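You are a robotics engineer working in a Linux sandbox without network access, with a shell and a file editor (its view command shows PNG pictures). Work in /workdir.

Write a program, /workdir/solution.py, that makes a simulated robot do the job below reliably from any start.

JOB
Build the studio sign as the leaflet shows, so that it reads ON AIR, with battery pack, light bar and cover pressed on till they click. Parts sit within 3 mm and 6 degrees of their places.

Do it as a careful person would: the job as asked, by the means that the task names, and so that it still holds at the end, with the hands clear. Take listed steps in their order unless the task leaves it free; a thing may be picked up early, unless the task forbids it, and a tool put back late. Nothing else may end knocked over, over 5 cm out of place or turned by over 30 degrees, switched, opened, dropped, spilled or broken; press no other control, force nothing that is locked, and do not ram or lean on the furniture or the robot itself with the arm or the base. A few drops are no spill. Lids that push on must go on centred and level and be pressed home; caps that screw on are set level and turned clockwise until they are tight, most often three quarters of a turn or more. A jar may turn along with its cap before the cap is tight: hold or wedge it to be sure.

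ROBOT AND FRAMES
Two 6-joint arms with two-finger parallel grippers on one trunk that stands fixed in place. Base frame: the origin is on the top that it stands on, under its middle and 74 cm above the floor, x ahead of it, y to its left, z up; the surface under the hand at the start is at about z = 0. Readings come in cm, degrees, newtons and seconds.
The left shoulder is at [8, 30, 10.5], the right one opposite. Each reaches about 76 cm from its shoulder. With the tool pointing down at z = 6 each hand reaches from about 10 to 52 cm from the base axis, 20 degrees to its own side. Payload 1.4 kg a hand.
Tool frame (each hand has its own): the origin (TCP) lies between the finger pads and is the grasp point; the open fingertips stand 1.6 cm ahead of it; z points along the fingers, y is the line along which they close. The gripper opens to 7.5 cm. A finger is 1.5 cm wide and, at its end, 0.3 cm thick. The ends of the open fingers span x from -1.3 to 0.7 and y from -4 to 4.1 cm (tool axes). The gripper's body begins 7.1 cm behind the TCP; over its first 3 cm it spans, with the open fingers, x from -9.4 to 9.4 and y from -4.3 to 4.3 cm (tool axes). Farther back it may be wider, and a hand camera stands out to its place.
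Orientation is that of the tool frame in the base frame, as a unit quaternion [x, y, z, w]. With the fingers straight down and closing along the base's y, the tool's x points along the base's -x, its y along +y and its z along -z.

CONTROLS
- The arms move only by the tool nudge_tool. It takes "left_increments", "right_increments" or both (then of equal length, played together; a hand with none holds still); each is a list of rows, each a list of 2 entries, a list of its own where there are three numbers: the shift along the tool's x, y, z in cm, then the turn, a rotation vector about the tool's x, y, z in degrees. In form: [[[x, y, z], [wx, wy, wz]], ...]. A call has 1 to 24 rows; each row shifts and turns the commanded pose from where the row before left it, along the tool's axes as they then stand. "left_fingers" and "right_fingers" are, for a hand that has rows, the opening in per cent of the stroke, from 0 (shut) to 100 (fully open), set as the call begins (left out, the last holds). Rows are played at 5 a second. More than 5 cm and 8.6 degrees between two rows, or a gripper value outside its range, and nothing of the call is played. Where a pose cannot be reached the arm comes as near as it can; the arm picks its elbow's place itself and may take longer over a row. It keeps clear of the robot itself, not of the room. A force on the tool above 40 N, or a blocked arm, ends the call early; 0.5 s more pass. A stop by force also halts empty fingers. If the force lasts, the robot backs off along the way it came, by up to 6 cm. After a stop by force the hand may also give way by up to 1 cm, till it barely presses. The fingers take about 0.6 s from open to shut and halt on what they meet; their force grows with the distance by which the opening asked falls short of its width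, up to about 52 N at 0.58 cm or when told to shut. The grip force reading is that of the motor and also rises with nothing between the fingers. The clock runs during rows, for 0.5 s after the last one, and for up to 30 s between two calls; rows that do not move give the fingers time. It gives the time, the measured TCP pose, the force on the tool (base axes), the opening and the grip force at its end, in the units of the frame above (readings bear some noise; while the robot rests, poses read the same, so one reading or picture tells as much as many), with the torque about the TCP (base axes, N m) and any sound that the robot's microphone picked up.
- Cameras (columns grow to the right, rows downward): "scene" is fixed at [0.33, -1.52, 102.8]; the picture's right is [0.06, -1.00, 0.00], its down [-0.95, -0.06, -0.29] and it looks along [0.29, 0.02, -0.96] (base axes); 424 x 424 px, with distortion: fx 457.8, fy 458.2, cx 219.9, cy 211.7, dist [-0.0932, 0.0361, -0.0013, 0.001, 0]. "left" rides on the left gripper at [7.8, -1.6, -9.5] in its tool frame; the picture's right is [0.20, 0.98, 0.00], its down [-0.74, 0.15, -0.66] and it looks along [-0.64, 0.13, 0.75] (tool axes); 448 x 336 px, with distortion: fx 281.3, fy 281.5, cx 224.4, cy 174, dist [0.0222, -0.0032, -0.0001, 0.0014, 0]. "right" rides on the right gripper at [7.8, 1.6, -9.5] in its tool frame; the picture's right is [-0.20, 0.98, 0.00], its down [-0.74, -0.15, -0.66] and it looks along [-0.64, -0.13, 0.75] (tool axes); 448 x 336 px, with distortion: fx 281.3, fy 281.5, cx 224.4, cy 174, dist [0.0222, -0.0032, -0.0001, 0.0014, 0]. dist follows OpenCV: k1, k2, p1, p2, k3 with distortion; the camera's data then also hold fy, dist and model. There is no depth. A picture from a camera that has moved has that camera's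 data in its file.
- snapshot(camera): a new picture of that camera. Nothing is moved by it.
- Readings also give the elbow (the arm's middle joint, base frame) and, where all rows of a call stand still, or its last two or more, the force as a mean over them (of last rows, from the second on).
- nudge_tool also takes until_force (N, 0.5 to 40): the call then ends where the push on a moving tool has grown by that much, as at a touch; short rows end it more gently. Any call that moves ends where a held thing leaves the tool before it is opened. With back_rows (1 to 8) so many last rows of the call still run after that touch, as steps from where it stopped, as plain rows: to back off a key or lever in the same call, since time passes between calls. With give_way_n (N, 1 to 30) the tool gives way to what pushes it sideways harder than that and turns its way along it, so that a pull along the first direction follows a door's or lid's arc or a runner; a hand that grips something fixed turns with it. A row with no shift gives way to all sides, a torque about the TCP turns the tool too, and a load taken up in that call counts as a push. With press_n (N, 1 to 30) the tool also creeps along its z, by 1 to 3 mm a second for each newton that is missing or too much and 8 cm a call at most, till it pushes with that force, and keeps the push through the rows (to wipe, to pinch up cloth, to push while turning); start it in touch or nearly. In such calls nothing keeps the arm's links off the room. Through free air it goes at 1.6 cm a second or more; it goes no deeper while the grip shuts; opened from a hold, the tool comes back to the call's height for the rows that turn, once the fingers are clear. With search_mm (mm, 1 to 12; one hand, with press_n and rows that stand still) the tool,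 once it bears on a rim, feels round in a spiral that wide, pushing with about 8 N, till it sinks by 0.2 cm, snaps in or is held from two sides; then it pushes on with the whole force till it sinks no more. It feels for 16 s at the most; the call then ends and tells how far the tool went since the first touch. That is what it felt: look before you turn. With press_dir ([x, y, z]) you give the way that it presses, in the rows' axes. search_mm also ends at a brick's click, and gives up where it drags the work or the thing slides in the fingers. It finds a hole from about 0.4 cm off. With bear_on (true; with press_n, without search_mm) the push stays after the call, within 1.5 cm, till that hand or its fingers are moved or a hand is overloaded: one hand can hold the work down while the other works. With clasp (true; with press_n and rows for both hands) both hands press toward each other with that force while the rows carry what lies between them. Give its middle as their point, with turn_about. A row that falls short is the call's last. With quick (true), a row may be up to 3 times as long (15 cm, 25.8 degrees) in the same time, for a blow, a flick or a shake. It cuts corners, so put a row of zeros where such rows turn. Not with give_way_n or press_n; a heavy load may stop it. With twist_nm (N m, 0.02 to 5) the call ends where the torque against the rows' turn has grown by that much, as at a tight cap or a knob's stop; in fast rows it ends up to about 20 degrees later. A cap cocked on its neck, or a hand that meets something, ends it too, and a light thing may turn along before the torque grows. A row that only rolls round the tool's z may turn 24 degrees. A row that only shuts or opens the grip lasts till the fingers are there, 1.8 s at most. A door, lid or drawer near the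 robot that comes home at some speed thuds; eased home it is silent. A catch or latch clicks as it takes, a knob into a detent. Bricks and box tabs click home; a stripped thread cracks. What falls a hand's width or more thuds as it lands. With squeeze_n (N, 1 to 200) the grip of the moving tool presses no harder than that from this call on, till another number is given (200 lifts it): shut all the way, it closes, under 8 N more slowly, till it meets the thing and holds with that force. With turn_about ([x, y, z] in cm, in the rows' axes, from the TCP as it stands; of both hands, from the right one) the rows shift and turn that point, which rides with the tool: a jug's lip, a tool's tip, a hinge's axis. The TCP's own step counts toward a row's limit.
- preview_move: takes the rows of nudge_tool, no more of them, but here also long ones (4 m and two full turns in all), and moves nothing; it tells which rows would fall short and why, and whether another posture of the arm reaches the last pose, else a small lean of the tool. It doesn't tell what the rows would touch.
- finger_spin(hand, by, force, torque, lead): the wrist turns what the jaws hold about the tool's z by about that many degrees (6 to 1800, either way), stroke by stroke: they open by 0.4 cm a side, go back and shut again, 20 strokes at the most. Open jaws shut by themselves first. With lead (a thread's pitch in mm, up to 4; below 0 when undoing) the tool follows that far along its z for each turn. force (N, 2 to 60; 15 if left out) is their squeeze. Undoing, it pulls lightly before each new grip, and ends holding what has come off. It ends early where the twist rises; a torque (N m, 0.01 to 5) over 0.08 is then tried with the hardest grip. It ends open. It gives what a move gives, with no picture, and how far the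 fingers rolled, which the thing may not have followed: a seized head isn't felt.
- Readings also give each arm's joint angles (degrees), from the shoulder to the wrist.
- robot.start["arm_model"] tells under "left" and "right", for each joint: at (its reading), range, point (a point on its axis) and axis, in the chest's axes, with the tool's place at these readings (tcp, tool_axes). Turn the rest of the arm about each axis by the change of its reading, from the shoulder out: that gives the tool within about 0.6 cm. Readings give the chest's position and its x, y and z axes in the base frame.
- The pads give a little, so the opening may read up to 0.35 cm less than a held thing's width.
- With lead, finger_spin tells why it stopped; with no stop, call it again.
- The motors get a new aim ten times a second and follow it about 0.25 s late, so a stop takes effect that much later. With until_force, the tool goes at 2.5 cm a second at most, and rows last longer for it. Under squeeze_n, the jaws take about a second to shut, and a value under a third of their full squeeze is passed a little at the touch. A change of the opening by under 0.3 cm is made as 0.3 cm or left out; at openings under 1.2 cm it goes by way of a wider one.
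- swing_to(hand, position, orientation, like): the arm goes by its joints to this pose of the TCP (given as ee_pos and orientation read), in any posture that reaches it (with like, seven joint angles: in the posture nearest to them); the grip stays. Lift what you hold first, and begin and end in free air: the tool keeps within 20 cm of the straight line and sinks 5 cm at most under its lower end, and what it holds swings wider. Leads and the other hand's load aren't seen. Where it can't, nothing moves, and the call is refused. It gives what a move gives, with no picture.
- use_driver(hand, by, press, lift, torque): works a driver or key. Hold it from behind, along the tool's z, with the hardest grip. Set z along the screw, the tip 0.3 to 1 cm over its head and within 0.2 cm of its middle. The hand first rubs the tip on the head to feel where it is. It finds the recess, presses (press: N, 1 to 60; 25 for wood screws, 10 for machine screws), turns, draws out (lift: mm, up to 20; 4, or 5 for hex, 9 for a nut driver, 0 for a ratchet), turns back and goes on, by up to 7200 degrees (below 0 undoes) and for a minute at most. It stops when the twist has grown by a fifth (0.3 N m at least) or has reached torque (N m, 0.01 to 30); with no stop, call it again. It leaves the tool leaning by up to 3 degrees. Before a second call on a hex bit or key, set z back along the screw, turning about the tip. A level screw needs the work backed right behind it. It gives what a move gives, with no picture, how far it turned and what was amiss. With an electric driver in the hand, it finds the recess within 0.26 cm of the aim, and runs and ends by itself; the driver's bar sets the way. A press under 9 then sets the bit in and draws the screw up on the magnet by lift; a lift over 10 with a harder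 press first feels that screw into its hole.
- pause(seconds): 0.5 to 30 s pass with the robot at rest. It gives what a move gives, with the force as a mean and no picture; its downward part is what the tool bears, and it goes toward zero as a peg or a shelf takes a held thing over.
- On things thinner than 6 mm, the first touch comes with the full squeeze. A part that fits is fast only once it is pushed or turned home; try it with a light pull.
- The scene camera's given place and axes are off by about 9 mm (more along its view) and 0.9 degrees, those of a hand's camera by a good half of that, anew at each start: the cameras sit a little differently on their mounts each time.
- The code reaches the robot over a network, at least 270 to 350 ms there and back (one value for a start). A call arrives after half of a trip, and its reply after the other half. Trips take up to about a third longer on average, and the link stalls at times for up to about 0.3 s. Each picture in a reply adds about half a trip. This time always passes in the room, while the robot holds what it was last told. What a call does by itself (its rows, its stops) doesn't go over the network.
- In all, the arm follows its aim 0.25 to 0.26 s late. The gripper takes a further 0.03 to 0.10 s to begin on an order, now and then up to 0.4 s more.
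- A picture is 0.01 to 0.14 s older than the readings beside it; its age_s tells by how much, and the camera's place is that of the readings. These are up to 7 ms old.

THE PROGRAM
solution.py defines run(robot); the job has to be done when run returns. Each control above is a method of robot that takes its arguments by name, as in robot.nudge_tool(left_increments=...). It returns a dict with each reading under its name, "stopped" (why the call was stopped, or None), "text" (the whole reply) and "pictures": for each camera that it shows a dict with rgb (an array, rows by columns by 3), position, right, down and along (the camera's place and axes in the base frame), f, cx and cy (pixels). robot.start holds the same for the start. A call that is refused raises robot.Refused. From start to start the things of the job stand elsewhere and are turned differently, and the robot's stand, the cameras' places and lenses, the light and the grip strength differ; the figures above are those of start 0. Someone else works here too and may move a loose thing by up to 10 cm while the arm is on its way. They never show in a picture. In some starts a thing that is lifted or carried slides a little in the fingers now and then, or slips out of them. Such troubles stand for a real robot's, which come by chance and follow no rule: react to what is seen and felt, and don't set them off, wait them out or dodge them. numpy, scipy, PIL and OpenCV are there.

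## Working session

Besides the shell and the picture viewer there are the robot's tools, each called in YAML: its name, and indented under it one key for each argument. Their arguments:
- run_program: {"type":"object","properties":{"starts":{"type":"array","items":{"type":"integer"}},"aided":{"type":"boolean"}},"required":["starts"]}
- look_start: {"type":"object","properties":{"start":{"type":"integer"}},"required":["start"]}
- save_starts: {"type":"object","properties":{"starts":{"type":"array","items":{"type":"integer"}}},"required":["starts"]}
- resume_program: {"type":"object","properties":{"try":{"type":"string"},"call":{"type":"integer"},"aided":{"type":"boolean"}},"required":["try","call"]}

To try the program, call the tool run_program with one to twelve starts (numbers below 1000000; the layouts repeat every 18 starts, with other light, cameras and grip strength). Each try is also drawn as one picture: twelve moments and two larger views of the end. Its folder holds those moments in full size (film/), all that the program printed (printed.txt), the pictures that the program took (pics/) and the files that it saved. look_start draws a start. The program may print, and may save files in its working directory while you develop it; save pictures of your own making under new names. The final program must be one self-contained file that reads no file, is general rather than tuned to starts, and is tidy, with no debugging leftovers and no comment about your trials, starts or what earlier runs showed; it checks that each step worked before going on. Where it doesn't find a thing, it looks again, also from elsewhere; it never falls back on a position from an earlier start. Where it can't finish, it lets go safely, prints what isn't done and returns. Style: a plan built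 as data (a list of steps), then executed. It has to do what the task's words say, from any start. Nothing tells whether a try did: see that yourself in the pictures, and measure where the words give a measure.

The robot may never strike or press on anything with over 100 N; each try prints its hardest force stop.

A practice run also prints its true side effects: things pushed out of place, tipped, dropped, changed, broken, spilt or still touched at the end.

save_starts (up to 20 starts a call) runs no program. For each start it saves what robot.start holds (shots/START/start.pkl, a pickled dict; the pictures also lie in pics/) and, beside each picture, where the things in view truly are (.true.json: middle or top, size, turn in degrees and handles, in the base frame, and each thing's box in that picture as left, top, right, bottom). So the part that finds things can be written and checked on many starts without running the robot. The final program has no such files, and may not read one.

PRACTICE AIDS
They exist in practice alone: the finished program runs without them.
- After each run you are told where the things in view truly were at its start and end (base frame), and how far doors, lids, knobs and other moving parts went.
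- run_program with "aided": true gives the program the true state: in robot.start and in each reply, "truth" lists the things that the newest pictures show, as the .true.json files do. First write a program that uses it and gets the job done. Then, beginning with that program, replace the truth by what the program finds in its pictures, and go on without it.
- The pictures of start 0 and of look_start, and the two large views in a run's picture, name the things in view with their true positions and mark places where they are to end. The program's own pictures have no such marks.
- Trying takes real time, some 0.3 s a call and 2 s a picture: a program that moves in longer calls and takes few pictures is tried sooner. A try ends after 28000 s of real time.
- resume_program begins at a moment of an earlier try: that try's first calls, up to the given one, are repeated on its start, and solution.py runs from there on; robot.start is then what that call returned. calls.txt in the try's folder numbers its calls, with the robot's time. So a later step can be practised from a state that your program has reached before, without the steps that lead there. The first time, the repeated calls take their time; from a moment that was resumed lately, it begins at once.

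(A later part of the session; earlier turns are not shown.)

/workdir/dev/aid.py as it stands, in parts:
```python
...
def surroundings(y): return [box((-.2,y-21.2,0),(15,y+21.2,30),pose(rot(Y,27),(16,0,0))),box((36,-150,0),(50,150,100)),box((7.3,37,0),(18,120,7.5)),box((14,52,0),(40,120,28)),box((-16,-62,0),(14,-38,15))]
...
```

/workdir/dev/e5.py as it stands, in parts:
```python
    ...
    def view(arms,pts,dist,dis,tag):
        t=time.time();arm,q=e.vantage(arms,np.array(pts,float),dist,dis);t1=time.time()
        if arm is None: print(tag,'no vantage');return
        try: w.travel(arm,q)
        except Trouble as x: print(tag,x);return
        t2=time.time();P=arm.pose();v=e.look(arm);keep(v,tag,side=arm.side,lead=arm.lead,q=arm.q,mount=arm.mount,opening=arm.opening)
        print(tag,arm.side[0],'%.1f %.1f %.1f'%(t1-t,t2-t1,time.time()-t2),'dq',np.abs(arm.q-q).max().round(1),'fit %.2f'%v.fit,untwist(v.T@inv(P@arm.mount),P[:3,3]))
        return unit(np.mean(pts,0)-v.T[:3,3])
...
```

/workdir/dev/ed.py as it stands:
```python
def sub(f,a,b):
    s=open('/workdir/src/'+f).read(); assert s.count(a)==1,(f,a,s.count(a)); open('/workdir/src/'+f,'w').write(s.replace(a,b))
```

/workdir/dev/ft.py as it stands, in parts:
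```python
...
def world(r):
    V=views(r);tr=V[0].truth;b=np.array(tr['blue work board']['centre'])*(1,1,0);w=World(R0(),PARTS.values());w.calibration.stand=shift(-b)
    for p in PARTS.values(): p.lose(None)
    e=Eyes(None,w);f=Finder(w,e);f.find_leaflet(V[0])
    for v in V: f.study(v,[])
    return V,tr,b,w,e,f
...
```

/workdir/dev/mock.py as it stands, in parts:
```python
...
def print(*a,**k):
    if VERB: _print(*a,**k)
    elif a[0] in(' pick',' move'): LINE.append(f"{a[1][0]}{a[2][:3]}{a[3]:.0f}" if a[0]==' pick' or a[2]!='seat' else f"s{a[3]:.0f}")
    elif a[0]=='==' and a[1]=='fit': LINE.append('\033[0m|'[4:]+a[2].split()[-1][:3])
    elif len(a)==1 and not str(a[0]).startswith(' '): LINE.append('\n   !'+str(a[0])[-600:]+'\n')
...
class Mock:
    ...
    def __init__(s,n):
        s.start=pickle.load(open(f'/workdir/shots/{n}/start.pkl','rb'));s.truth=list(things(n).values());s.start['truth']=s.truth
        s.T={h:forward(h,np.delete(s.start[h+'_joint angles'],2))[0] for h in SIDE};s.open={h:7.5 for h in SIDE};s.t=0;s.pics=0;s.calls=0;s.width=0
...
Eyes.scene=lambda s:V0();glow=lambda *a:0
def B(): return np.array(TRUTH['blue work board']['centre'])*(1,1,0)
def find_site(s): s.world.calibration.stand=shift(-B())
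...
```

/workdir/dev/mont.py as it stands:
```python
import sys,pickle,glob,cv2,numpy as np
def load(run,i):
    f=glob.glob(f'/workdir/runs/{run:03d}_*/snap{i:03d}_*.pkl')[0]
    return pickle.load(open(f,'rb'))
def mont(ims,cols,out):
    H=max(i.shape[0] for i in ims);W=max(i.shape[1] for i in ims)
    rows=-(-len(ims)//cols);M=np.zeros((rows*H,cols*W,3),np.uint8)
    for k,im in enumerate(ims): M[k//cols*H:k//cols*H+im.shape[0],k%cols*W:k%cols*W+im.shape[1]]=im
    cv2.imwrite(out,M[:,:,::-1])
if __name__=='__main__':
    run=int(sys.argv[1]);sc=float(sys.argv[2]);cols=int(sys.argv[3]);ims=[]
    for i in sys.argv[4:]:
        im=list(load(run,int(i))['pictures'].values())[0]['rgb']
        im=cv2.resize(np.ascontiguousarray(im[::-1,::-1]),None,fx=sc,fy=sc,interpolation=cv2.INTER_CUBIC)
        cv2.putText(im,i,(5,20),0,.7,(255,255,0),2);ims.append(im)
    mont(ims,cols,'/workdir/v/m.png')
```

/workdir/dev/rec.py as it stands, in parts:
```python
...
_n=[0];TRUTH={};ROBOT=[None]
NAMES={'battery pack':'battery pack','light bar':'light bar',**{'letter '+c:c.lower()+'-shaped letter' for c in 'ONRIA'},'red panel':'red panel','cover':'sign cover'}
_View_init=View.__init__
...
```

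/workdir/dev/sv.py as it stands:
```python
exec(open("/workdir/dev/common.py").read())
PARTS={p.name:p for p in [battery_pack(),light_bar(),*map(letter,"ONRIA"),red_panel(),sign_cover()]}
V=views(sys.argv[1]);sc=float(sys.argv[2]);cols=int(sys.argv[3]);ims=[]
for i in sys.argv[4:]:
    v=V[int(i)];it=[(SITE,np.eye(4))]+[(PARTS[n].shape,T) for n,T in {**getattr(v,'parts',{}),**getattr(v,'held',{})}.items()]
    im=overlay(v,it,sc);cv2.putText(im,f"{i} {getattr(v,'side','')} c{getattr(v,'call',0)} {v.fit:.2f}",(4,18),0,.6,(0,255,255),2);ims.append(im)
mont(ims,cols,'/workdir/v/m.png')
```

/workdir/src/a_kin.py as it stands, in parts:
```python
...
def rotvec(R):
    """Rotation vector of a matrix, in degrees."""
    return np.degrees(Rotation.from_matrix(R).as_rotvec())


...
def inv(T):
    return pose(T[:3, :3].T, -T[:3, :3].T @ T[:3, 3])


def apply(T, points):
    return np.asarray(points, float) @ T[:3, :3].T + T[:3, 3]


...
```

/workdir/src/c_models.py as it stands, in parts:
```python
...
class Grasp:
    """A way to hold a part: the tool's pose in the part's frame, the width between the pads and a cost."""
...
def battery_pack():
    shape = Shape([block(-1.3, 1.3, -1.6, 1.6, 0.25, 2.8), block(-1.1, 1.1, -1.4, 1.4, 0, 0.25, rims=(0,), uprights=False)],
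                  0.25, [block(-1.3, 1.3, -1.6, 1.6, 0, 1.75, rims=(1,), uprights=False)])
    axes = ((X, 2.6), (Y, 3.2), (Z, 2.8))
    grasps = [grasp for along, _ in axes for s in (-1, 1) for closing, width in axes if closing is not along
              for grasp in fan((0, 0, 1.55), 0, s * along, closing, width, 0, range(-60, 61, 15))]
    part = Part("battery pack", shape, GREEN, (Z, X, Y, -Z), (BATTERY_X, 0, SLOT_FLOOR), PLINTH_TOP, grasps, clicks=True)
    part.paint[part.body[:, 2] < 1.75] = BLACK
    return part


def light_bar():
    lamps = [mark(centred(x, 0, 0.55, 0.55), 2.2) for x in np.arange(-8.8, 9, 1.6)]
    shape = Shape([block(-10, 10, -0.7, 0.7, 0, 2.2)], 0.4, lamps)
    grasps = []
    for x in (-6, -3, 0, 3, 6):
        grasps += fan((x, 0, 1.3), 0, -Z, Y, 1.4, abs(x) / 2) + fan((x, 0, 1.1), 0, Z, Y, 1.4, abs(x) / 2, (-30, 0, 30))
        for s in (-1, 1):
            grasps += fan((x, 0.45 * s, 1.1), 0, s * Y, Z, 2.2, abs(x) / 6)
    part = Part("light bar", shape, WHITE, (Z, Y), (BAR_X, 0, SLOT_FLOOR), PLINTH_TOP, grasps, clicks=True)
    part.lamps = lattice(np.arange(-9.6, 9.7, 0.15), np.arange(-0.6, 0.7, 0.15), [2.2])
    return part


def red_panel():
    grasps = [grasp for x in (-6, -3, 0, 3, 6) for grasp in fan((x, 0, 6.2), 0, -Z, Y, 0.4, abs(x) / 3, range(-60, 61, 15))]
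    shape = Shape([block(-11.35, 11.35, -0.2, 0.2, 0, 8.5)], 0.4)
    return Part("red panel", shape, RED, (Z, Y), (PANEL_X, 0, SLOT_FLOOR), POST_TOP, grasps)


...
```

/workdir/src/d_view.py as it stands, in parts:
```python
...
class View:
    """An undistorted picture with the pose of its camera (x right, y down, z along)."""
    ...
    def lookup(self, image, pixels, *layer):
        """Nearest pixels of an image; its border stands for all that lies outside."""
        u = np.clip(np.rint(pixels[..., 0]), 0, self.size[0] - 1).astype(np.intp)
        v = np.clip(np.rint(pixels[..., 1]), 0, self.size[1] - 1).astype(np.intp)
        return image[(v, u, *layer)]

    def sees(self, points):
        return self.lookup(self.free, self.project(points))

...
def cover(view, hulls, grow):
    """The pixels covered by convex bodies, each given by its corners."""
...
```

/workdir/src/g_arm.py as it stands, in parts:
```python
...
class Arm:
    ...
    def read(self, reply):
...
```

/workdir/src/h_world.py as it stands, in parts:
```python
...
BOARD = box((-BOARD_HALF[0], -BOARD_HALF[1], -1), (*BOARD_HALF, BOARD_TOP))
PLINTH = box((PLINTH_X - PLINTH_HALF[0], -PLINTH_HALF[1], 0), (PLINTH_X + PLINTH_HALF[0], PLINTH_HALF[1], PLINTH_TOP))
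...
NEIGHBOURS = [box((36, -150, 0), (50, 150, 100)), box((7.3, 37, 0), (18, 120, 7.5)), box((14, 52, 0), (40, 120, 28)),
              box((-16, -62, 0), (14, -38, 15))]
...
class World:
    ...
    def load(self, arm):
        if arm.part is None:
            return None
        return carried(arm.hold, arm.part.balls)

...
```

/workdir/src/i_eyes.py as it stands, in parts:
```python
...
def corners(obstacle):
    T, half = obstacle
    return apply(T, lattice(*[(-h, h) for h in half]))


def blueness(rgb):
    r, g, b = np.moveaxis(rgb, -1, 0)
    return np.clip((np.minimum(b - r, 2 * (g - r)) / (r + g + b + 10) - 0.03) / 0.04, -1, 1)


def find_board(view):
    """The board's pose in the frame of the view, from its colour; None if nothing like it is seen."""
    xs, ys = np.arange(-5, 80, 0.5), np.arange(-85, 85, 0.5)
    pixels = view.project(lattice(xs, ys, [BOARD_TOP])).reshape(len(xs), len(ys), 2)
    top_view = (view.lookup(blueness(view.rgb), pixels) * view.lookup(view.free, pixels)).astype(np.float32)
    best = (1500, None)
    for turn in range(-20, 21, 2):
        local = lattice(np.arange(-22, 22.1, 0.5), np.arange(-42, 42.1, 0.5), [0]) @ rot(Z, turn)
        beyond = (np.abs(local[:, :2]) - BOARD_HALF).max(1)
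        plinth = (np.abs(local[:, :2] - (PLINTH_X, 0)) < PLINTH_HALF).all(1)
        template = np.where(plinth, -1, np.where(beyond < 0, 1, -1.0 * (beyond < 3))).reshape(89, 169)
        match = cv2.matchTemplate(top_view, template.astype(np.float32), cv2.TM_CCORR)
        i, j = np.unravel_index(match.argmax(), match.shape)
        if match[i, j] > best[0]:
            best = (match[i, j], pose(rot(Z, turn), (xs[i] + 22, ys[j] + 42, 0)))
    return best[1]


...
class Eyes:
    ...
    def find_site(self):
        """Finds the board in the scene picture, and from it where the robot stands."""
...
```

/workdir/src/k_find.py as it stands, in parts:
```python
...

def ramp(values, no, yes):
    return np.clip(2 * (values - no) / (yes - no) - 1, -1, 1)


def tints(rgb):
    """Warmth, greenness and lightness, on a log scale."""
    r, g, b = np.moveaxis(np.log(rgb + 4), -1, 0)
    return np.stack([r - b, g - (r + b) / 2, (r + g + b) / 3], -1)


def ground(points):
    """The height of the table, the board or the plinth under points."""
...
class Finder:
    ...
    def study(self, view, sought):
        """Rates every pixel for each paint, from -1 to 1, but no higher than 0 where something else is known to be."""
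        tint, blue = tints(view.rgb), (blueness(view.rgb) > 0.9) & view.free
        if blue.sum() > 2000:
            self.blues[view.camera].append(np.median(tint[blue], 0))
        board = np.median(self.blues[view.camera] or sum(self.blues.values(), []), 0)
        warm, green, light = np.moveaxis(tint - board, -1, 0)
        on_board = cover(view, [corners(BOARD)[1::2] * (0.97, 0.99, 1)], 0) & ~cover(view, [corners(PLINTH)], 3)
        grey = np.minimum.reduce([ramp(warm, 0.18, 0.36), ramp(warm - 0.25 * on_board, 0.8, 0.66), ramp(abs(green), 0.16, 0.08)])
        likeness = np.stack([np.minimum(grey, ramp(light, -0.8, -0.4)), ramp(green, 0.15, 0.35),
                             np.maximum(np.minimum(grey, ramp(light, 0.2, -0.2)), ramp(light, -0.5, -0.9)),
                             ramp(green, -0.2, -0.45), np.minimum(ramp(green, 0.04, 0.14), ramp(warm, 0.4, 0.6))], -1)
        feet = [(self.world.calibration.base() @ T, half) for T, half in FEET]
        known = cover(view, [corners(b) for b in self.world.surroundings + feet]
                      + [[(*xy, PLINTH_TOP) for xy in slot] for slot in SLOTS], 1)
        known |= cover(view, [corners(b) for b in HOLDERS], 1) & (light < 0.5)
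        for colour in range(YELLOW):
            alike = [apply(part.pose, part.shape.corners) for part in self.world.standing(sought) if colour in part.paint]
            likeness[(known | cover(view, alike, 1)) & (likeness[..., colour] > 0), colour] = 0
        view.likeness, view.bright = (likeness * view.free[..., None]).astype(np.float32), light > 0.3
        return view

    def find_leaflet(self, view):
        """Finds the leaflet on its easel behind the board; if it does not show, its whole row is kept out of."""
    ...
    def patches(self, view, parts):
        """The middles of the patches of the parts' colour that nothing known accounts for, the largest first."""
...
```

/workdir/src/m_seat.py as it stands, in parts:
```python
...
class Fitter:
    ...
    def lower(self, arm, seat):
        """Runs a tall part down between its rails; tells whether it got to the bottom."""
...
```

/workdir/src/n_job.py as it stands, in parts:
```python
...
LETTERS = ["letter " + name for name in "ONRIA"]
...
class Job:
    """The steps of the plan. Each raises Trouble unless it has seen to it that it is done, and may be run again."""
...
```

```bash
cd /workdir; export OMP_NUM_THREADS=1 OPENBLAS_NUM_THREADS=1; cat > /tmp/e.py <<'E'
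exec(open('/workdir/dev/ed.py').read())
sub('i_eyes.py','''def blueness(rgb):
    r, g, b = np.moveaxis(rgb, -1, 0)
    return np.clip((np.minimum(b - r, 2 * (g - r)) / (r + g + b + 10) - 0.03) / 0.04, -1, 1)
''','''def ramp(values, no, yes):
    return np.clip(2 * (values - no) / (yes - no) - 1, -1, 1)


def tints(rgb):
    """Warmth, greenness and lightness, on a log scale."""
    r, g, b = np.moveaxis(np.log(rgb + 4), -1, 0)
    return np.stack([r - b, g - (r + b) / 2, (r + g + b) / 3], -1)
''')
sub('i_eyes.py','''    """The board's pose in the frame of the view, from its colour; None if nothing like it is seen."""''','''    """The pose, in the frame of the view, of the board: in any light the coolest large thing. None if it is not seen."""''')
sub('i_eyes.py','''    top_view = (view.lookup(blueness(view.rgb), pixels) * view.lookup(view.free, pixels)).astype(np.float32)
''','''    (warm, green, _), shown = np.moveaxis(view.lookup(tints(view.rgb), pixels), -1, 0), view.lookup(view.free, pixels)
    blue = np.minimum(ramp(warm - np.percentile(warm[shown], 6), 0.36, 0.16), ramp(green, -0.2, -0.1))
    top_view = (blue * shown).astype(np.float32)
''')
sub('k_find.py','''def ramp(values, no, yes):
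    return np.clip(2 * (values - no) / (yes - no) - 1, -1, 1)


def tints(rgb):
    """Warmth, greenness and lightness, on a log scale."""
    r, g, b = np.moveaxis(np.log(rgb + 4), -1, 0)
    return np.stack([r - b, g - (r + b) / 2, (r + g + b) / 3], -1)


''','')
sub('k_find.py','''        tint, blue = tints(view.rgb), (blueness(view.rgb) > 0.9) & view.free
        if blue.sum() > 2000:
            self.blues[view.camera].append(np.median(tint[blue], 0))
        board = np.median(self.blues[view.camera] or sum(self.blues.values(), []), 0)
        warm, green, light = np.moveaxis(tint - board, -1, 0)
        on_board = cover(view, [corners(BOARD)[1::2] * (0.97, 0.99, 1)], 0) & ~cover(view, [corners(PLINTH)], 3)
''','''        on_board = cover(view, [corners(BOARD)[1::2] * (0.97, 0.99, 1)], 0) & ~cover(view, [corners(PLINTH)], 3)
        tint = tints(view.rgb)
        samples = tint[on_board & view.free]
        if len(samples) > 2000:
            self.blues[view.camera].append(np.median(samples[samples[:, 0] < np.percentile(samples[:, 0], 15) + 0.2], 0))
        board = np.median(self.blues[view.camera] or sum(self.blues.values(), []), 0)
        warm, green, light = np.moveaxis(tint - board, -1, 0)
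''')
E
python3 /tmp/e.py
cat > dev/t_site.py <<'E'
exec(open('/workdir/dev/common.py').read())
import json
def print_(*a): print(*a)
class R:
    def __init__(s,n): s.start=pickle.load(open(f'/workdir/shots/{n}/start.pkl','rb'))
    def snapshot(s,camera): return s.start
NAMES={'battery pack':'battery pack','light bar':'light bar',**{'letter '+c:c.lower()+'-shaped letter' for c in 'ONRIA'},'red panel':'red panel','cover':'sign cover'}
for s in map(int,sys.argv[1:]):
    T={t['name']:t for t in json.load(open(f'/workdir/shots/{s}/pics/000_scene.true.json'))['things']}
    b=np.array(T['blue work board']['centre'])*(1,1,0)
    job=Job(R(s));fits=[]
    ms=job.eyes.match_site
    def m(*a): r=ms(*a);fits.append(r[2].mean());return r
    job.eyes.match_site=m
    try: v=job.eyes.find_site()
    except Trouble as e: print(s,e,fits);continue
    B=inv(job.world.calibration.stand)
    job.finder.find_leaflet(v);L=job.world.surroundings[-1]
    out=f"{s} fit {fits[-1]:.2f} off {(B[:2,3]-b[:2]).round(1)} {rotvec(B[:3,:3])[2]:.1f} blue {job.finder.blues['scene'][0].round(2)} leaf {L[0][1,3]-(T['studio sign leaflet']['centre'][1]-b[1]) if 'studio sign leaflet' in T else 99:.1f} {L[1][1]:.0f}"
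    for names in (['battery pack'],['light bar'],LETTERS):
        parts=[job.world.parts[n] for n in names];sp=job.finder.patches(v,parts);used=set();tot=got=0
        for n in names:
            if NAMES[n] in T:
                c=np.array(T[NAMES[n]]['centre'])-b
                if not v.sees(c[None])[0]: continue
                d=[np.linalg.norm((p-c)[:2]) for p in sp];tot+=1
                if d and min(d)<4: got+=1;used|={i for i,x in enumerate(d) if x<4}
        out+=f" | {got}/{tot}+{len(sp)-len(used)}"
    print(out,flush=True)
E
(python3 dev/t_site.py 120 $(seq 200 228) > /tmp/a.txt 2>&1 &  python3 dev/t_site.py $(seq 229 258) > /tmp/b.txt 2>&1; wait); cat /tmp/a.txt /tmp/b.txt
```

```text
120 fit 0.81 off [ 0.1 -1. ] 0.5 blue [-0.04 -0.02  4.47] leaf -0.2 21 | 1/1+0 | 1/1+0 | 2/2+0
200 fit 0.77 off [ 1.8 -0.1] -1.3 blue [-0.44  0.03  4.46] leaf 99.0 21 | 1/1+0 | 1/1+0 | 4/4+0
201 fit 0.81 off [-0.2  0.1] -0.8 blue [-0.46  0.02  4.6 ] leaf 99.0 21 | 1/1+0 | 1/1+1 | 3/3+0
202 fit 0.83 off [ 0.5 -1.3] -0.6 blue [-0.38  0.04  4.56] leaf 0.3 21 | 1/1+0 | 1/1+1 | 5/5+1
203 fit 0.75 off [-1.5  0.8] 0.0 blue [-0.46  0.04  4.47] leaf 99.0 21 | 1/1+0 | 1/1+0 | 4/4+0
204 fit 0.73 off [ 0.7 -1.9] -0.3 blue [-0.34  0.02  4.61] leaf 99.0 21 | 1/1+0 | 0/0+1 | 5/5+1
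205 fit 0.75 off [-0.9  0.2] 0.1 blue [-0.41  0.02  4.62] leaf 99.0 21 | 1/1+0 | 1/1+0 | 5/5+0
206 fit 0.81 off [ 1.  -0.2] -0.4 blue [-0.42  0.03  4.61] leaf 99.0 21 | 0/0+0 | 1/1+0 | 5/5+1
207 fit 0.76 off [-0.3 -2.7] -0.7 blue [-0.38  0.03  4.48] leaf 99.0 21 | 1/1+0 | 1/1+1 | 4/5+0
208 fit 0.75 off [-0.6 -0.9] 0.3 blue [-0.38  0.03  4.5 ] leaf 99.0 21 | 1/1+0 | 1/1+0 | 5/5+0
209 fit 0.80 off [-1.3 -0.5] 0.6 blue [-0.43  0.03  4.62] leaf 99.0 21 | 0/0+0 | 0/0+0 | 5/5+1
210 fit 0.85 off [ 1.2 -1.2] -0.1 blue [-0.43  0.02  4.6 ] leaf -0.5 21 | 1/1+0 | 1/1+0 | 2/2+0
211 fit 0.77 off [-1.5  2.3] -0.1 blue [-0.4   0.03  4.6 ] leaf 99.0 21 | 1/1+0 | 1/1+0 | 2/2+0
212 fit 0.86 off [-1.2  0.3] 0.1 blue [-0.41  0.04  4.71] leaf 0.2 21 | 1/1+0 | 1/1+3 | 5/5+0
213 fit 0.72 off [-3.   2.2] -0.1 blue [-0.41  0.03  4.62] leaf -0.8 21 | 1/1+0 | 0/1+0 | 3/3+0
214 fit 0.84 off [-0.6  0.1] 0.1 blue [-0.38  0.02  4.52] leaf 99.0 21 | 1/1+0 | 1/1+0 | 4/4+0
215 fit 0.77 off [-1.   0.8] 0.6 blue [-0.43  0.03  4.61] leaf 0.2 21 | 1/1+0 | 1/1+0 | 5/5+0
216 fit 0.75 off [1.2 0.5] 0.1 blue [-0.4   0.04  4.52] leaf 99.0 21 | 1/1+0 | 1/1+1 | 3/3+1
217 fit 0.80 off [1.3 2.5] 0.8 blue [-0.41  0.03  4.66] leaf 99.0 21 | 1/1+0 | 1/1+0 | 2/2+0
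218 fit 0.78 off [ 1.2 -0. ] 0.2 blue [-0.47  0.02  4.58] leaf 99.0 21 | 1/1+0 | 1/1+0 | 4/4+0
219 fit 0.74 off [ 1.9 -0.4] 0.0 blue [-0.47  0.04  4.71] leaf 99.0 21 | 1/1+0 | 1/1+2 | 4/4+2
220 fit 0.82 off [ 1.  -1.1] -0.6 blue [-0.41  0.04  4.57] leaf 0.3 21 | 1/1+0 | 0/1+2 | 5/5+1
221 fit 0.77 off [0.5 0.6] 0.2 blue [-0.4   0.01  4.54] leaf 99.0 21 | 1/1+0 | 1/1+0 | 4/4+0
222 fit 0.79 off [ 3.9 -1.5] -0.5 blue [-0.36  0.02  4.53] leaf 99.0 30 | 1/1+0 | 0/1+1 | 5/5+1
223 fit 0.78 off [1.3 0.4] -0.0 blue [-0.49  0.04  4.65] leaf 99.0 21 | 1/1+0 | 1/1+1 | 5/5+0
224 fit 0.77 off [1.8 2. ] -0.2 blue [-0.38  0.02  4.52] leaf 99.0 21 | 0/0+0 | 0/0+1 | 5/5+1
225 fit 0.75 off [1.8 0.6] -0.2 blue [-0.47  0.03  4.52] leaf 99.0 21 | 1/1+0 | 1/1+1 | 5/5+0
226 fit 0.79 off [-0.3  0.2] 0.1 blue [-0.27  0.01  4.62] leaf 99.0 21 | 1/1+0 | 1/1+0 | 5/5+0
227 fit 0.82 off [-0.6 -0.3] 0.3 blue [-0.36  0.04  4.64] leaf 99.0 21 | 0/0+0 | 0/0+0 | 5/5+1
228 fit 0.79 off [ 1.1 -0.8] 0.0 blue [-0.37  0.03  4.48] leaf -0.2 21 | 1/1+0 | 1/1+0 | 1/1+1
229 fit 0.70 off [-0.5 -1.9] -0.1 blue [-0.43  0.03  4.39] leaf 99.0 30 | 0/0+0 | 0/0+2 | 0/5+2
230 fit 0.73 off [-1.7 -1.4] 0.2 blue [-0.39  0.01  4.65] leaf 0.0 30 | 0/0+0 | 1/1+3 | 4/5+1
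231 fit 0.81 off [1.7 2. ] -0.4 blue [-0.42  0.04  4.69] leaf 0.0 21 | 1/1+0 | 1/1+1 | 4/4+1
232 fit 0.82 off [0.1 0.2] -0.0 blue [-0.44  0.04  4.56] leaf 99.0 21 | 1/1+0 | 1/1+0 | 3/3+0
233 fit 0.79 off [0.  0.2] -0.4 blue [-0.34  0.08  4.57] leaf 0.5 21 | 1/1+0 | 1/1+0 | 5/5+0
234 fit 0.78 off [1.5 1.4] 0.4 blue [-0.52  0.05  4.6 ] leaf 99.0 21 | 1/1+0 | 1/1+0 | 3/3+1
235 fit 0.76 off [ 3.1 -0.5] -0.2 blue [-0.49  0.05  4.5 ] leaf 99.0 21 | 1/1+0 | 1/1+0 | 4/4+1
236 fit 0.78 off [-0.2  1.3] -0.1 blue [-0.43  0.01  4.52] leaf 99.0 21 | 1/1+0 | 1/1+0 | 4/4+0
237 fit 0.79 off [3.9 0.4] -0.5 blue [-0.47  0.03  4.63] leaf 99.0 21 | 1/1+0 | 1/1+1 | 3/3+0
238 fit 0.78 off [-0.6  1. ] 0.7 blue [-0.4   0.03  4.69] leaf 0.3 21 | 1/1+0 | 1/1+1 | 5/5+1
239 fit 0.76 off [-0.7  1.3] 0.7 blue [-0.43  0.04  4.56] leaf 99.0 21 | 1/1+0 | 1/1+0 | 4/4+0
240 fit 0.77 off [ 0.6 -2. ] 0.1 blue [-0.39  0.03  4.59] leaf 99.0 30 | 1/1+0 | 0/0+0 | 5/5+1
241 fit 0.82 off [ 0.8 -0.4] 0.9 blue [-0.41  0.04  4.6 ] leaf 99.0 21 | 1/1+0 | 1/1+1 | 5/5+0
242 fit 0.82 off [ 0.5 -0.4] 0.9 blue [-0.42  0.03  4.6 ] leaf 99.0 21 | 0/0+0 | 1/1+0 | 5/5+0
243 fit 0.76 off [-1.4 -0.4] -0.3 blue [-0.48  0.03  4.46] leaf -0.8 21 | 1/1+0 | 1/1+1 | 1/1+3
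244 fit 0.80 off [-0.8  0.7] -0.2 blue [-0.55  0.04  4.57] leaf 99.0 21 | 1/1+0 | 1/1+0 | 5/5+0
245 fit 0.81 off [0.8 0.1] 0.1 blue [-0.4   0.03  4.66] leaf 99.0 21 | 0/0+0 | 0/0+0 | 5/5+1
246 fit 0.80 off [-0.6 -0.2] 0.0 blue [-0.34  0.04  4.5 ] leaf -0.2 21 | 1/1+0 | 1/1+0 | 2/2+0
247 fit 0.80 off [ 0.5 -1. ] -0.0 blue [-0.42  0.02  4.57] leaf 99.0 21 | 1/1+0 | 1/1+0 | 2/2+1
248 fit 0.77 off [ 1.2 -1.5] -0.7 blue [-0.4   0.03  4.51] leaf 0.2 21 | 1/1+0 | 1/1+2 | 5/5+0
249 fit 0.74 off [ 2.6 -1.1] 0.8 blue [-0.33  0.05  4.55] leaf 0.0 21 | 1/1+0 | 1/1+1 | 5/5+0
250 fit 0.79 off [-0.  -0.3] -1.0 blue [-0.44  0.01  4.6 ] leaf 99.0 21 | 1/1+0 | 1/1+0 | 5/5+0
251 fit 0.77 off [-2.7  0.5] 0.3 blue [-0.47  0.04  4.56] leaf 0.2 21 | 1/1+0 | 1/1+0 | 5/5+0
252 fit 0.80 off [ 0.4 -0.7] -0.7 blue [-0.43  0.01  4.41] leaf 99.0 21 | 1/1+0 | 1/1+1 | 4/4+0
253 fit 0.75 off [ 0.6 -1.2] -0.0 blue [-0.39  0.03  4.53] leaf 99.0 21 | 1/1+0 | 1/1+0 | 2/2+1
254 fit 0.83 off [ 0.6 -0.7] 1.1 blue [-0.41  0.03  4.54] leaf 99.0 21 | 1/1+0 | 1/1+0 | 4/4+0
255 fit 0.77 off [-0.   0.3] -0.1 blue [-0.48  0.04  4.54] leaf 99.0 21 | 1/1+0 | 1/1+1 | 3/3+1
256 fit 0.77 off [ 0.3 -0.7] 0.6 blue [-0.45  0.02  4.63] leaf 0.3 21 | 1/1+0 | 0/1+2 | 5/5+1
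257 fit 0.74 off [1.1 0.2] 0.7 blue [-0.44  0.03  4.51] leaf 99.0 21 | 1/1+0 | 1/1+0 | 4/4+0
258 fit 0.80 off [-0.6 -0.2] -0.7 blue [-0.36  0.03  4.6 ] leaf 99.0 30 | 0/0+0 | 1/1+0 | 5/5+0
```

```bash
cd /workdir; export OMP_NUM_THREADS=1 OPENBLAS_NUM_THREADS=1; cat > /tmp/s2.py <<'E'
exec(open('/workdir/dev/common.py').read())
import json
class R:
    def __init__(s,n): s.start=pickle.load(open(f'/workdir/shots/{n}/start.pkl','rb'))
    def snapshot(s,camera): return s.start
E=[]
for s in [120]+list(range(200,259)):
    T={t['name']:t for t in json.load(open(f'/workdir/shots/{s}/pics/000_scene.true.json'))['things']}
    b=np.array(T['blue work board']['centre'])*(1,1,0)
    r=R(s);job=Job(r);v=job.eyes.find_site()
    B=inv(job.world.calibration.stand);given=View(r.start['pictures']['scene'],'scene').T
    alt=given[:3,3]-B[:3,:3]@v.T[:3,3]
    E.append([*(B[:2,3]-b[:2]),*(alt-b),rotvec(B[:3,:3])[2]])
E=np.array(E);print(np.sqrt((E**2).mean(0)),np.abs(E).max(0))
for w in (0.3,0.5,0.7,0.85): m=w*E[:,2:4]+(1-w)*E[:,:2];print(w,np.sqrt((m**2).mean(0)),np.abs(m).max(0))
E
python3 /tmp/s2.py
```

```text
[1.4  1.11 0.72 0.82 1.08 0.5 ] [3.94 2.68 1.74 2.14 2.6  1.27]
0.3 [1.09 0.91] [2.97 2.02]
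0.5 [0.92 0.82] [2.36 1.88]
0.7 [0.79 0.78] [1.81 1.87]
0.85 [0.73 0.78] [1.75 1.86]
```

```bash
cd /workdir; export OMP_NUM_THREADS=1 OPENBLAS_NUM_THREADS=1; sed -n 5,36p runs/031_start109/log.txt | cut -c1-260; sed -n 108,116p runs/031_start109/log.txt | cut -c1-200; ls runs/031_start109/cp* runs/031_start110/cp* runs/031_start117/cp* | tr '\n' ' '
```

```text
v001 == calibrate right arm call 19 t None cpu 4
v003 == find battery pack call 24 t None cpu 5
v006    inspect left 0.80 [9.36 6.68 2.  ] | pack up[ 0. -0.  1.] m19.0 e0.89 c0.86 s1.00 | pack up[-0. -0.  1.] m10.8 e0.44 c0.62 s1.00 f0.82
v006   found battery pack truth[-0.01  0.01  0.07] y155 t0
v006 == find light bar call 31 t None cpu 7
v008    inspect left 0.92 [3.93 4.35 1.7 ] | bar up[0. 0. 1.] m20.6 e0.70 c1.00 s1.00 | bar up[-0.01 -0.95 -0.31] m7.9 e0.91 c-0.08 s0.89 f0.78
v008   found light bar truth[ 0.14  0.05 -0.02] y-90 t0
v008 == find letter O call 34 t None cpu 9
v010    inspect left 0.78 [18.03 33.36  0.58] | N up[ 0.01  1.   -0.  ] m28.8 e0.79 c0.98 s1.00 | N up[-0.05 -1.    0.01] m19.8 e0.63 c0.78 s1.00 f0.85
v010   found letter N truth[-0.12 -0.05 -0.01] y114 t91
v011    inspect left 0.69 [-15.72  15.74   2.88] | O up[-0.   -0.01  1.  ] m25.6 e0.82 c1.00 s1.00 | R up[-0.01 -0.01  1.  ] m15.7 e0.47 c0.76 s1.00 f0.66
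v011   found letter O truth[-0.   -0.06 -0.03] y88 t0
v012    inspect left 0.71 [ 9.45 33.26  3.48] | I up[ 0.01 -0.01  1.  ] m17.9 e0.72 c1.00 s1.00 | A up[-0. -0.  1.] m8.1 e0.36 c0.55 s1.00 f0.70
v012   found letter I truth[ 0.34 -0.02  0.01] y130 t0
v013    inspect left 0.00 [18.64 38.82  1.64] | A up[ 0.96 -0.   -0.26] m2.7 e0.26 c0.69 s1.00 | R up[ 1.  0. -0.] m2.3 e0.33 c0.51 s1.00 f0.09
v014    inspect left 0.85 [20.77 38.6   1.1 ] | R up[ 1.  0. -0.] m7.9 e0.45 c0.96 s1.00 | R up[-1.   -0.   -0.04] m7.5 e0.39 c0.95 s1.00 f0.09
v015    inspect left 0.54 [18.62 40.08  1.62] | R up[1.   0.04 0.03] m-0.1 e0.47 c0.00 s1.00 | R up[0.13 0.98 0.12] m-0.2 e0.49 c0.00 s1.00 f0.74
v016    inspect left 0.72 [18.62 40.08  1.62] | R up[ 1. -0. -0.] m-2.8 e0.07 c0.00 s1.00 | A up[ 0.96  0.   -0.26] m-2.9 e0.09 c0.00 s1.00 f0.01
v016   found letter R truth?[-27.52  -0.88  -1.02] y146 t91
v017    inspect left 0.80 [-0.03 45.85  1.14] | A up[ 0.96  0.03 -0.27] m-7.5 e0.29 c-0.75 s0.42 | A up[ 0.96 -0.   -0.26] m-7.5 e0.24 c-0.79 s0.64 f0.17
v017 == find letter N call 51 t None cpu 37
v017 == find letter R call 51 t None cpu 37
v017 == find letter I call 51 t None cpu 37
v017 == find letter A call 51 t None cpu 37
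v019    inspect left 0.94 [-8.55 39.28  0.58] | A up[-0.    1.   -0.01] m16.5 e0.45 c0.86 s1.00 | A up[ 0.    1.   -0.01] m15.5 e0.39 c0.86 s1.00 f0.79
v020    inspect left 0.72 [-8.42 39.06  0.54] | A up[ 0.01  1.   -0.04] m11.3 e0.53 c0.68 s1.00 | A up[-0.    1.   -0.01] m11.2 e0.48 c0.64 s1.00 f0.90
v021    inspect left 0.72 [-8.12 38.76  0.16] | A up[ 0.01  1.   -0.04] m12.3 e0.38 c0.69 s1.00 | A up[ 0.    1.   -0.01] m12.0 e0.40 c0.65 s1.00 f0.88
v022    inspect left 0.89 [-8.22 38.84  0.14] | A up[ 0.    1.   -0.01] m11.5 e0.37 c0.69 s1.00 | A up[ 0.95  0.04 -0.3 ] m9.7 e0.40 c0.69 s1.00 f0.88
v022   found letter A truth[ 22.62 -14.26   2.96] y132 t0
v022 == find red panel call 62 t None cpu 43
v023    inspect right 0.79 [  0.   -18.3    4.84] | panel up[ 0.01 -0.05  1.  ] m52.8 e0.73 c0.94 s1.00 | panel up[0.   0.01 1.  ] m34.3 e0.37 c0.86 s1.00 f0.83
v023   found red panel truth[ 0.13 -0.26 -0.04] y0 t3
v049    seat push 5 0.01
v050   hold 0.77 fit 0.86 [ 0.17  0.05 -0.11 -0.2   0.71  0.01] truth[ 0.01  0.12 -0.07] y-90 t0
v050    height 0.12 apart 0.21 truth[0.02 0.   0.01] y-90 t0
v051   confirm right 0.75 | N up[ 0. -0.  1.] m8.8 e0.75 c1.00 s0.88 | N up[-0.  0.  1.] m2.0 e0.46 c0.30 s0.88 [-0.04  0.    0.07 -0.19  0.06 -0.02] apart 0.09 truth[0.02 0.   0.01] y-90 t0
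v051 == fit letter R call 191 t None cpu 59
v052 fit letter R: no way to take the letter R to its place
v052 == fit letter R call 192 t None cpu 59
v053 fit letter R: no way to take the letter R to its place
v053 == fit letter R call 193 t None cpu 59
runs/031_start109/cp_0067.pkl runs/031_start109/cp_0078.pkl runs/031_start109/cp_0090.pkl runs/031_start109/cp_0105.pkl runs/031_start109/cp_0123.pkl runs/031_start109/cp_0131.pkl runs/031_start109/cp_0145.pkl runs/031_start109/cp_0175.pkl runs/031_start109/cp_0191.pkl runs/031_start109/cp_0192.pkl runs/031_start109/cp_0193.pkl runs/031_start109/cp_0194.pkl runs/031_start109/cp_0195.pkl runs/031_start109/cp_0196.pkl runs/031_start109/cp_0197.pkl runs/031_start109/cp_0198.pkl runs/031_start109/cp_0199.pkl runs/031_start109/cp_0200.pkl runs/031_start109/cp_0201.pkl runs/031_start109/cp_0202.pkl runs/031_start110/cp_0050.pkl runs/031_start110/cp_0062.pkl runs/031_start110/cp_0075.pkl runs/031_start110/cp_0082.pkl runs/031_start110/cp_0116.pkl runs/031_start110/cp_0129.pkl runs/031_start110/cp_0149.pkl runs/031_start110/cp_0178.pkl runs/031_start110/cp_0191.pkl runs/031_start110/cp_0199.pkl runs/031_start110/cp_0212.pkl runs/031_start110/cp_0244.pkl runs/031_start110/cp_0264.pkl runs/031_start110/cp_0265.pkl runs/031_start110/cp_0266.pkl runs/031_start110/cp_0267.pkl runs/031_start110/cp_0268.pkl runs/031_start110/cp_0269.pkl runs/031_start110/cp_0270.pkl runs/031_start110/cp_0271.pkl runs/031_start110/cp_0272.pkl runs/031_start110/cp_0273.pkl runs/031_start110/cp_0274.pkl runs/031_start110/cp_0275.pkl runs/031_start117/cp_0049.pkl runs/031_start117/cp_0060.pkl runs/031_start117/cp_0079.pkl runs/031_start117/cp_0085.pkl runs/031_start117/cp_0127.pkl runs/031_start117/cp_0183.pkl runs/031_start117/cp_0201.pkl runs/031_start117/cp_0222.pkl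 runs/031_start117/cp_0232.pkl runs/031_start117/cp_0246.pkl runs/031_start117/cp_0257.pkl runs/031_start117/cp_0271.pkl runs/031_start117/cp_0295.pkl runs/031_start117/cp_0320.pkl runs/031_start117/cp_0330.pkl runs/031_start117/cp_0352.pkl runs/031_start117/cp_0353.pkl runs/031_start117/cp_0354.pkl runs/031_start117/cp_0355.pkl runs/031_start117/cp_0356.pkl runs/031_start117/cp_0357.pkl runs/031_start117/cp_0358.pkl runs/031_start117/cp_0359.pkl runs/031_start117/cp_0360.pkl runs/031_start117/cp_0361.pkl runs/031_start117/cp_0362.pkl runs/031_start117/cp_0363.pkl 
```

```bash
cd /workdir; export OMP_NUM_THREADS=1 OPENBLAS_NUM_THREADS=1; python3 dev/sv.py 031_start109 1.3 3 9 10 13 14 15 16
```

```text
(no output)
```

View /workdir/v/m.png

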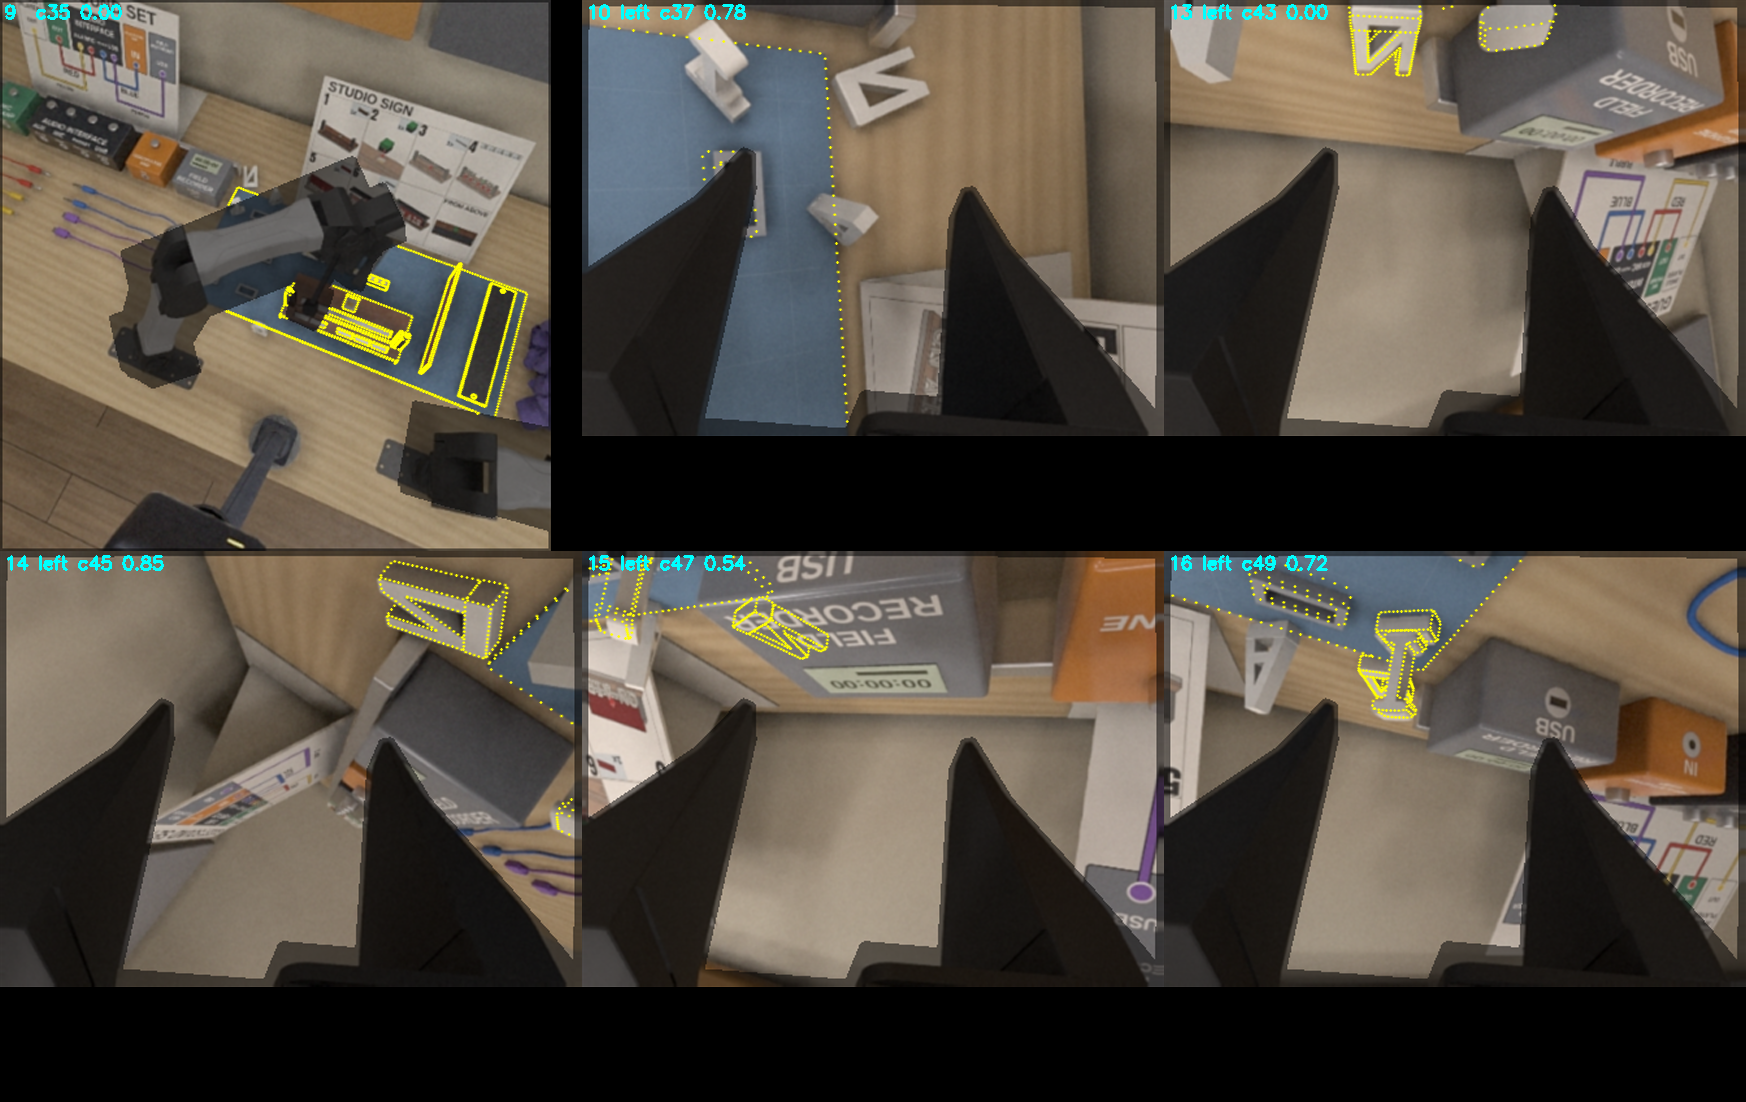

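```bash
cd /workdir; export OMP_NUM_THREADS=1 OPENBLAS_NUM_THREADS=1; sed -n 13,14p runs/031_start110/log.txt | cut -c1-260; sed -n 19,20p runs/031_start117/log.txt | cut -c1-260; cat > dev/cp.py <<'E'
"""load a checkpoint: job=load_cp(path)"""
exec(open('/workdir/dev/common.py').read())
class R0:
    start=pickle.load(open('/workdir/shots/0/start.pkl','rb'))
def load_cp(path):
    d=pickle.load(open(path,'rb'));job=Job(R0());w=job.world
    w.calibration.__dict__.update(d['cal']);job.eyes.scene_pose=d['scene'];w.surroundings=list(NEIGHBOURS)+d['sur'][-1:];job.finder.blues=d['blues']
    for n,x in d['parts'].items(): p=w.parts[n];p.pose,p.last_pose,p.doubt,p.seated=x[:4]
    for s,x in d['arms'].items():
        a=w.arms[s];a.__dict__.update(x);a.part=w.parts.get(x['part'])
        if x['grasp']: a.grasp=Grasp.__new__(Grasp);a.grasp.__dict__.update(x['grasp'])
    return job,d
E
cat > /tmp/p.py <<'E'
exec(open('/workdir/dev/cp.py').read())
for f,n in (('031_start110/cp_0264','letter I'),('031_start117/cp_0352','letter A')):
    job,d=load_cp(f'/workdir/runs/{f}.pkl');p=job.world.parts[n]
    print(n,p.pose, apply(p.pose,p.middle),'lowest',apply(p.pose,p.body)[:,2].min())
    picks=job.planner.picks(p,p.pose,p.grasps);print(len(picks),[(o.arm.side,round(o.cost,1),o.grasp.width,o.grasp.T[:3,2].round(1)) for o in picks[:8]])
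    print({k:(t['centre'],t['size'],t['yaw']) for k,t in d['truth'].items() if 'letter' not in k})
E
python3 /tmp/p.py; python3 dev/sv.py 031_start110 1.6 2 10 11; cp v/m.png v/m1.png; python3 dev/sv.py 031_start117 1.6 2 13 14; python3 -c "
import cv2,numpy as np
a,b=cv2.imread('/workdir/v/m1.png'),cv2.imread('/workdir/v/m.png');w=max(a.shape[1],b.shape[1]);cv2.imwrite('/workdir/v/m.png',np.vstack([np.pad(x,((0,0),(0,w-x.shape[1]),(0,0))) for x in (a,b)]))"
```

```text
v010    inspect left 0.00 [ 3.66 41.94  1.41] | I up[ 0.99  0.01 -0.13] m9.2 e0.57 c0.71 s1.00 | A up[-0.    1.   -0.01] m3.7 e0.35 c0.71 s1.00 f0.72
v010   found letter I truth[-0.12 -0.85 -0.11] y-88 t98
v013    inspect right 0.64 [19.87 30.62  1.14] | A up[ 0.96 -0.   -0.27] m14.7 e0.76 c0.60 s1.00 | A up[ 0.97  0.   -0.26] m10.0 e0.49 c0.71 s1.00 f0.80
v013   found letter A truth[-0.3  -0.42 -0.01] y-3 t106
letter I [[-0.01  1.   -0.06  3.79]
 [ 0.13  0.06  0.99 39.7 ]
 [ 0.99  0.01 -0.13  1.89]
 [ 0.    0.    0.    1.  ]] [ 3.62 42.55  1.51] lowest 0.20234621091751803
0 []Traceback (most recent call last):
  File "/tmp/p.py", line 6, in <module>
    print({k:(t['centre'],t['size'],t['yaw']) for k,t in d['truth'].items() if 'letter' not in k})
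                          ~^^^^^^^^
KeyError: 'size'
```

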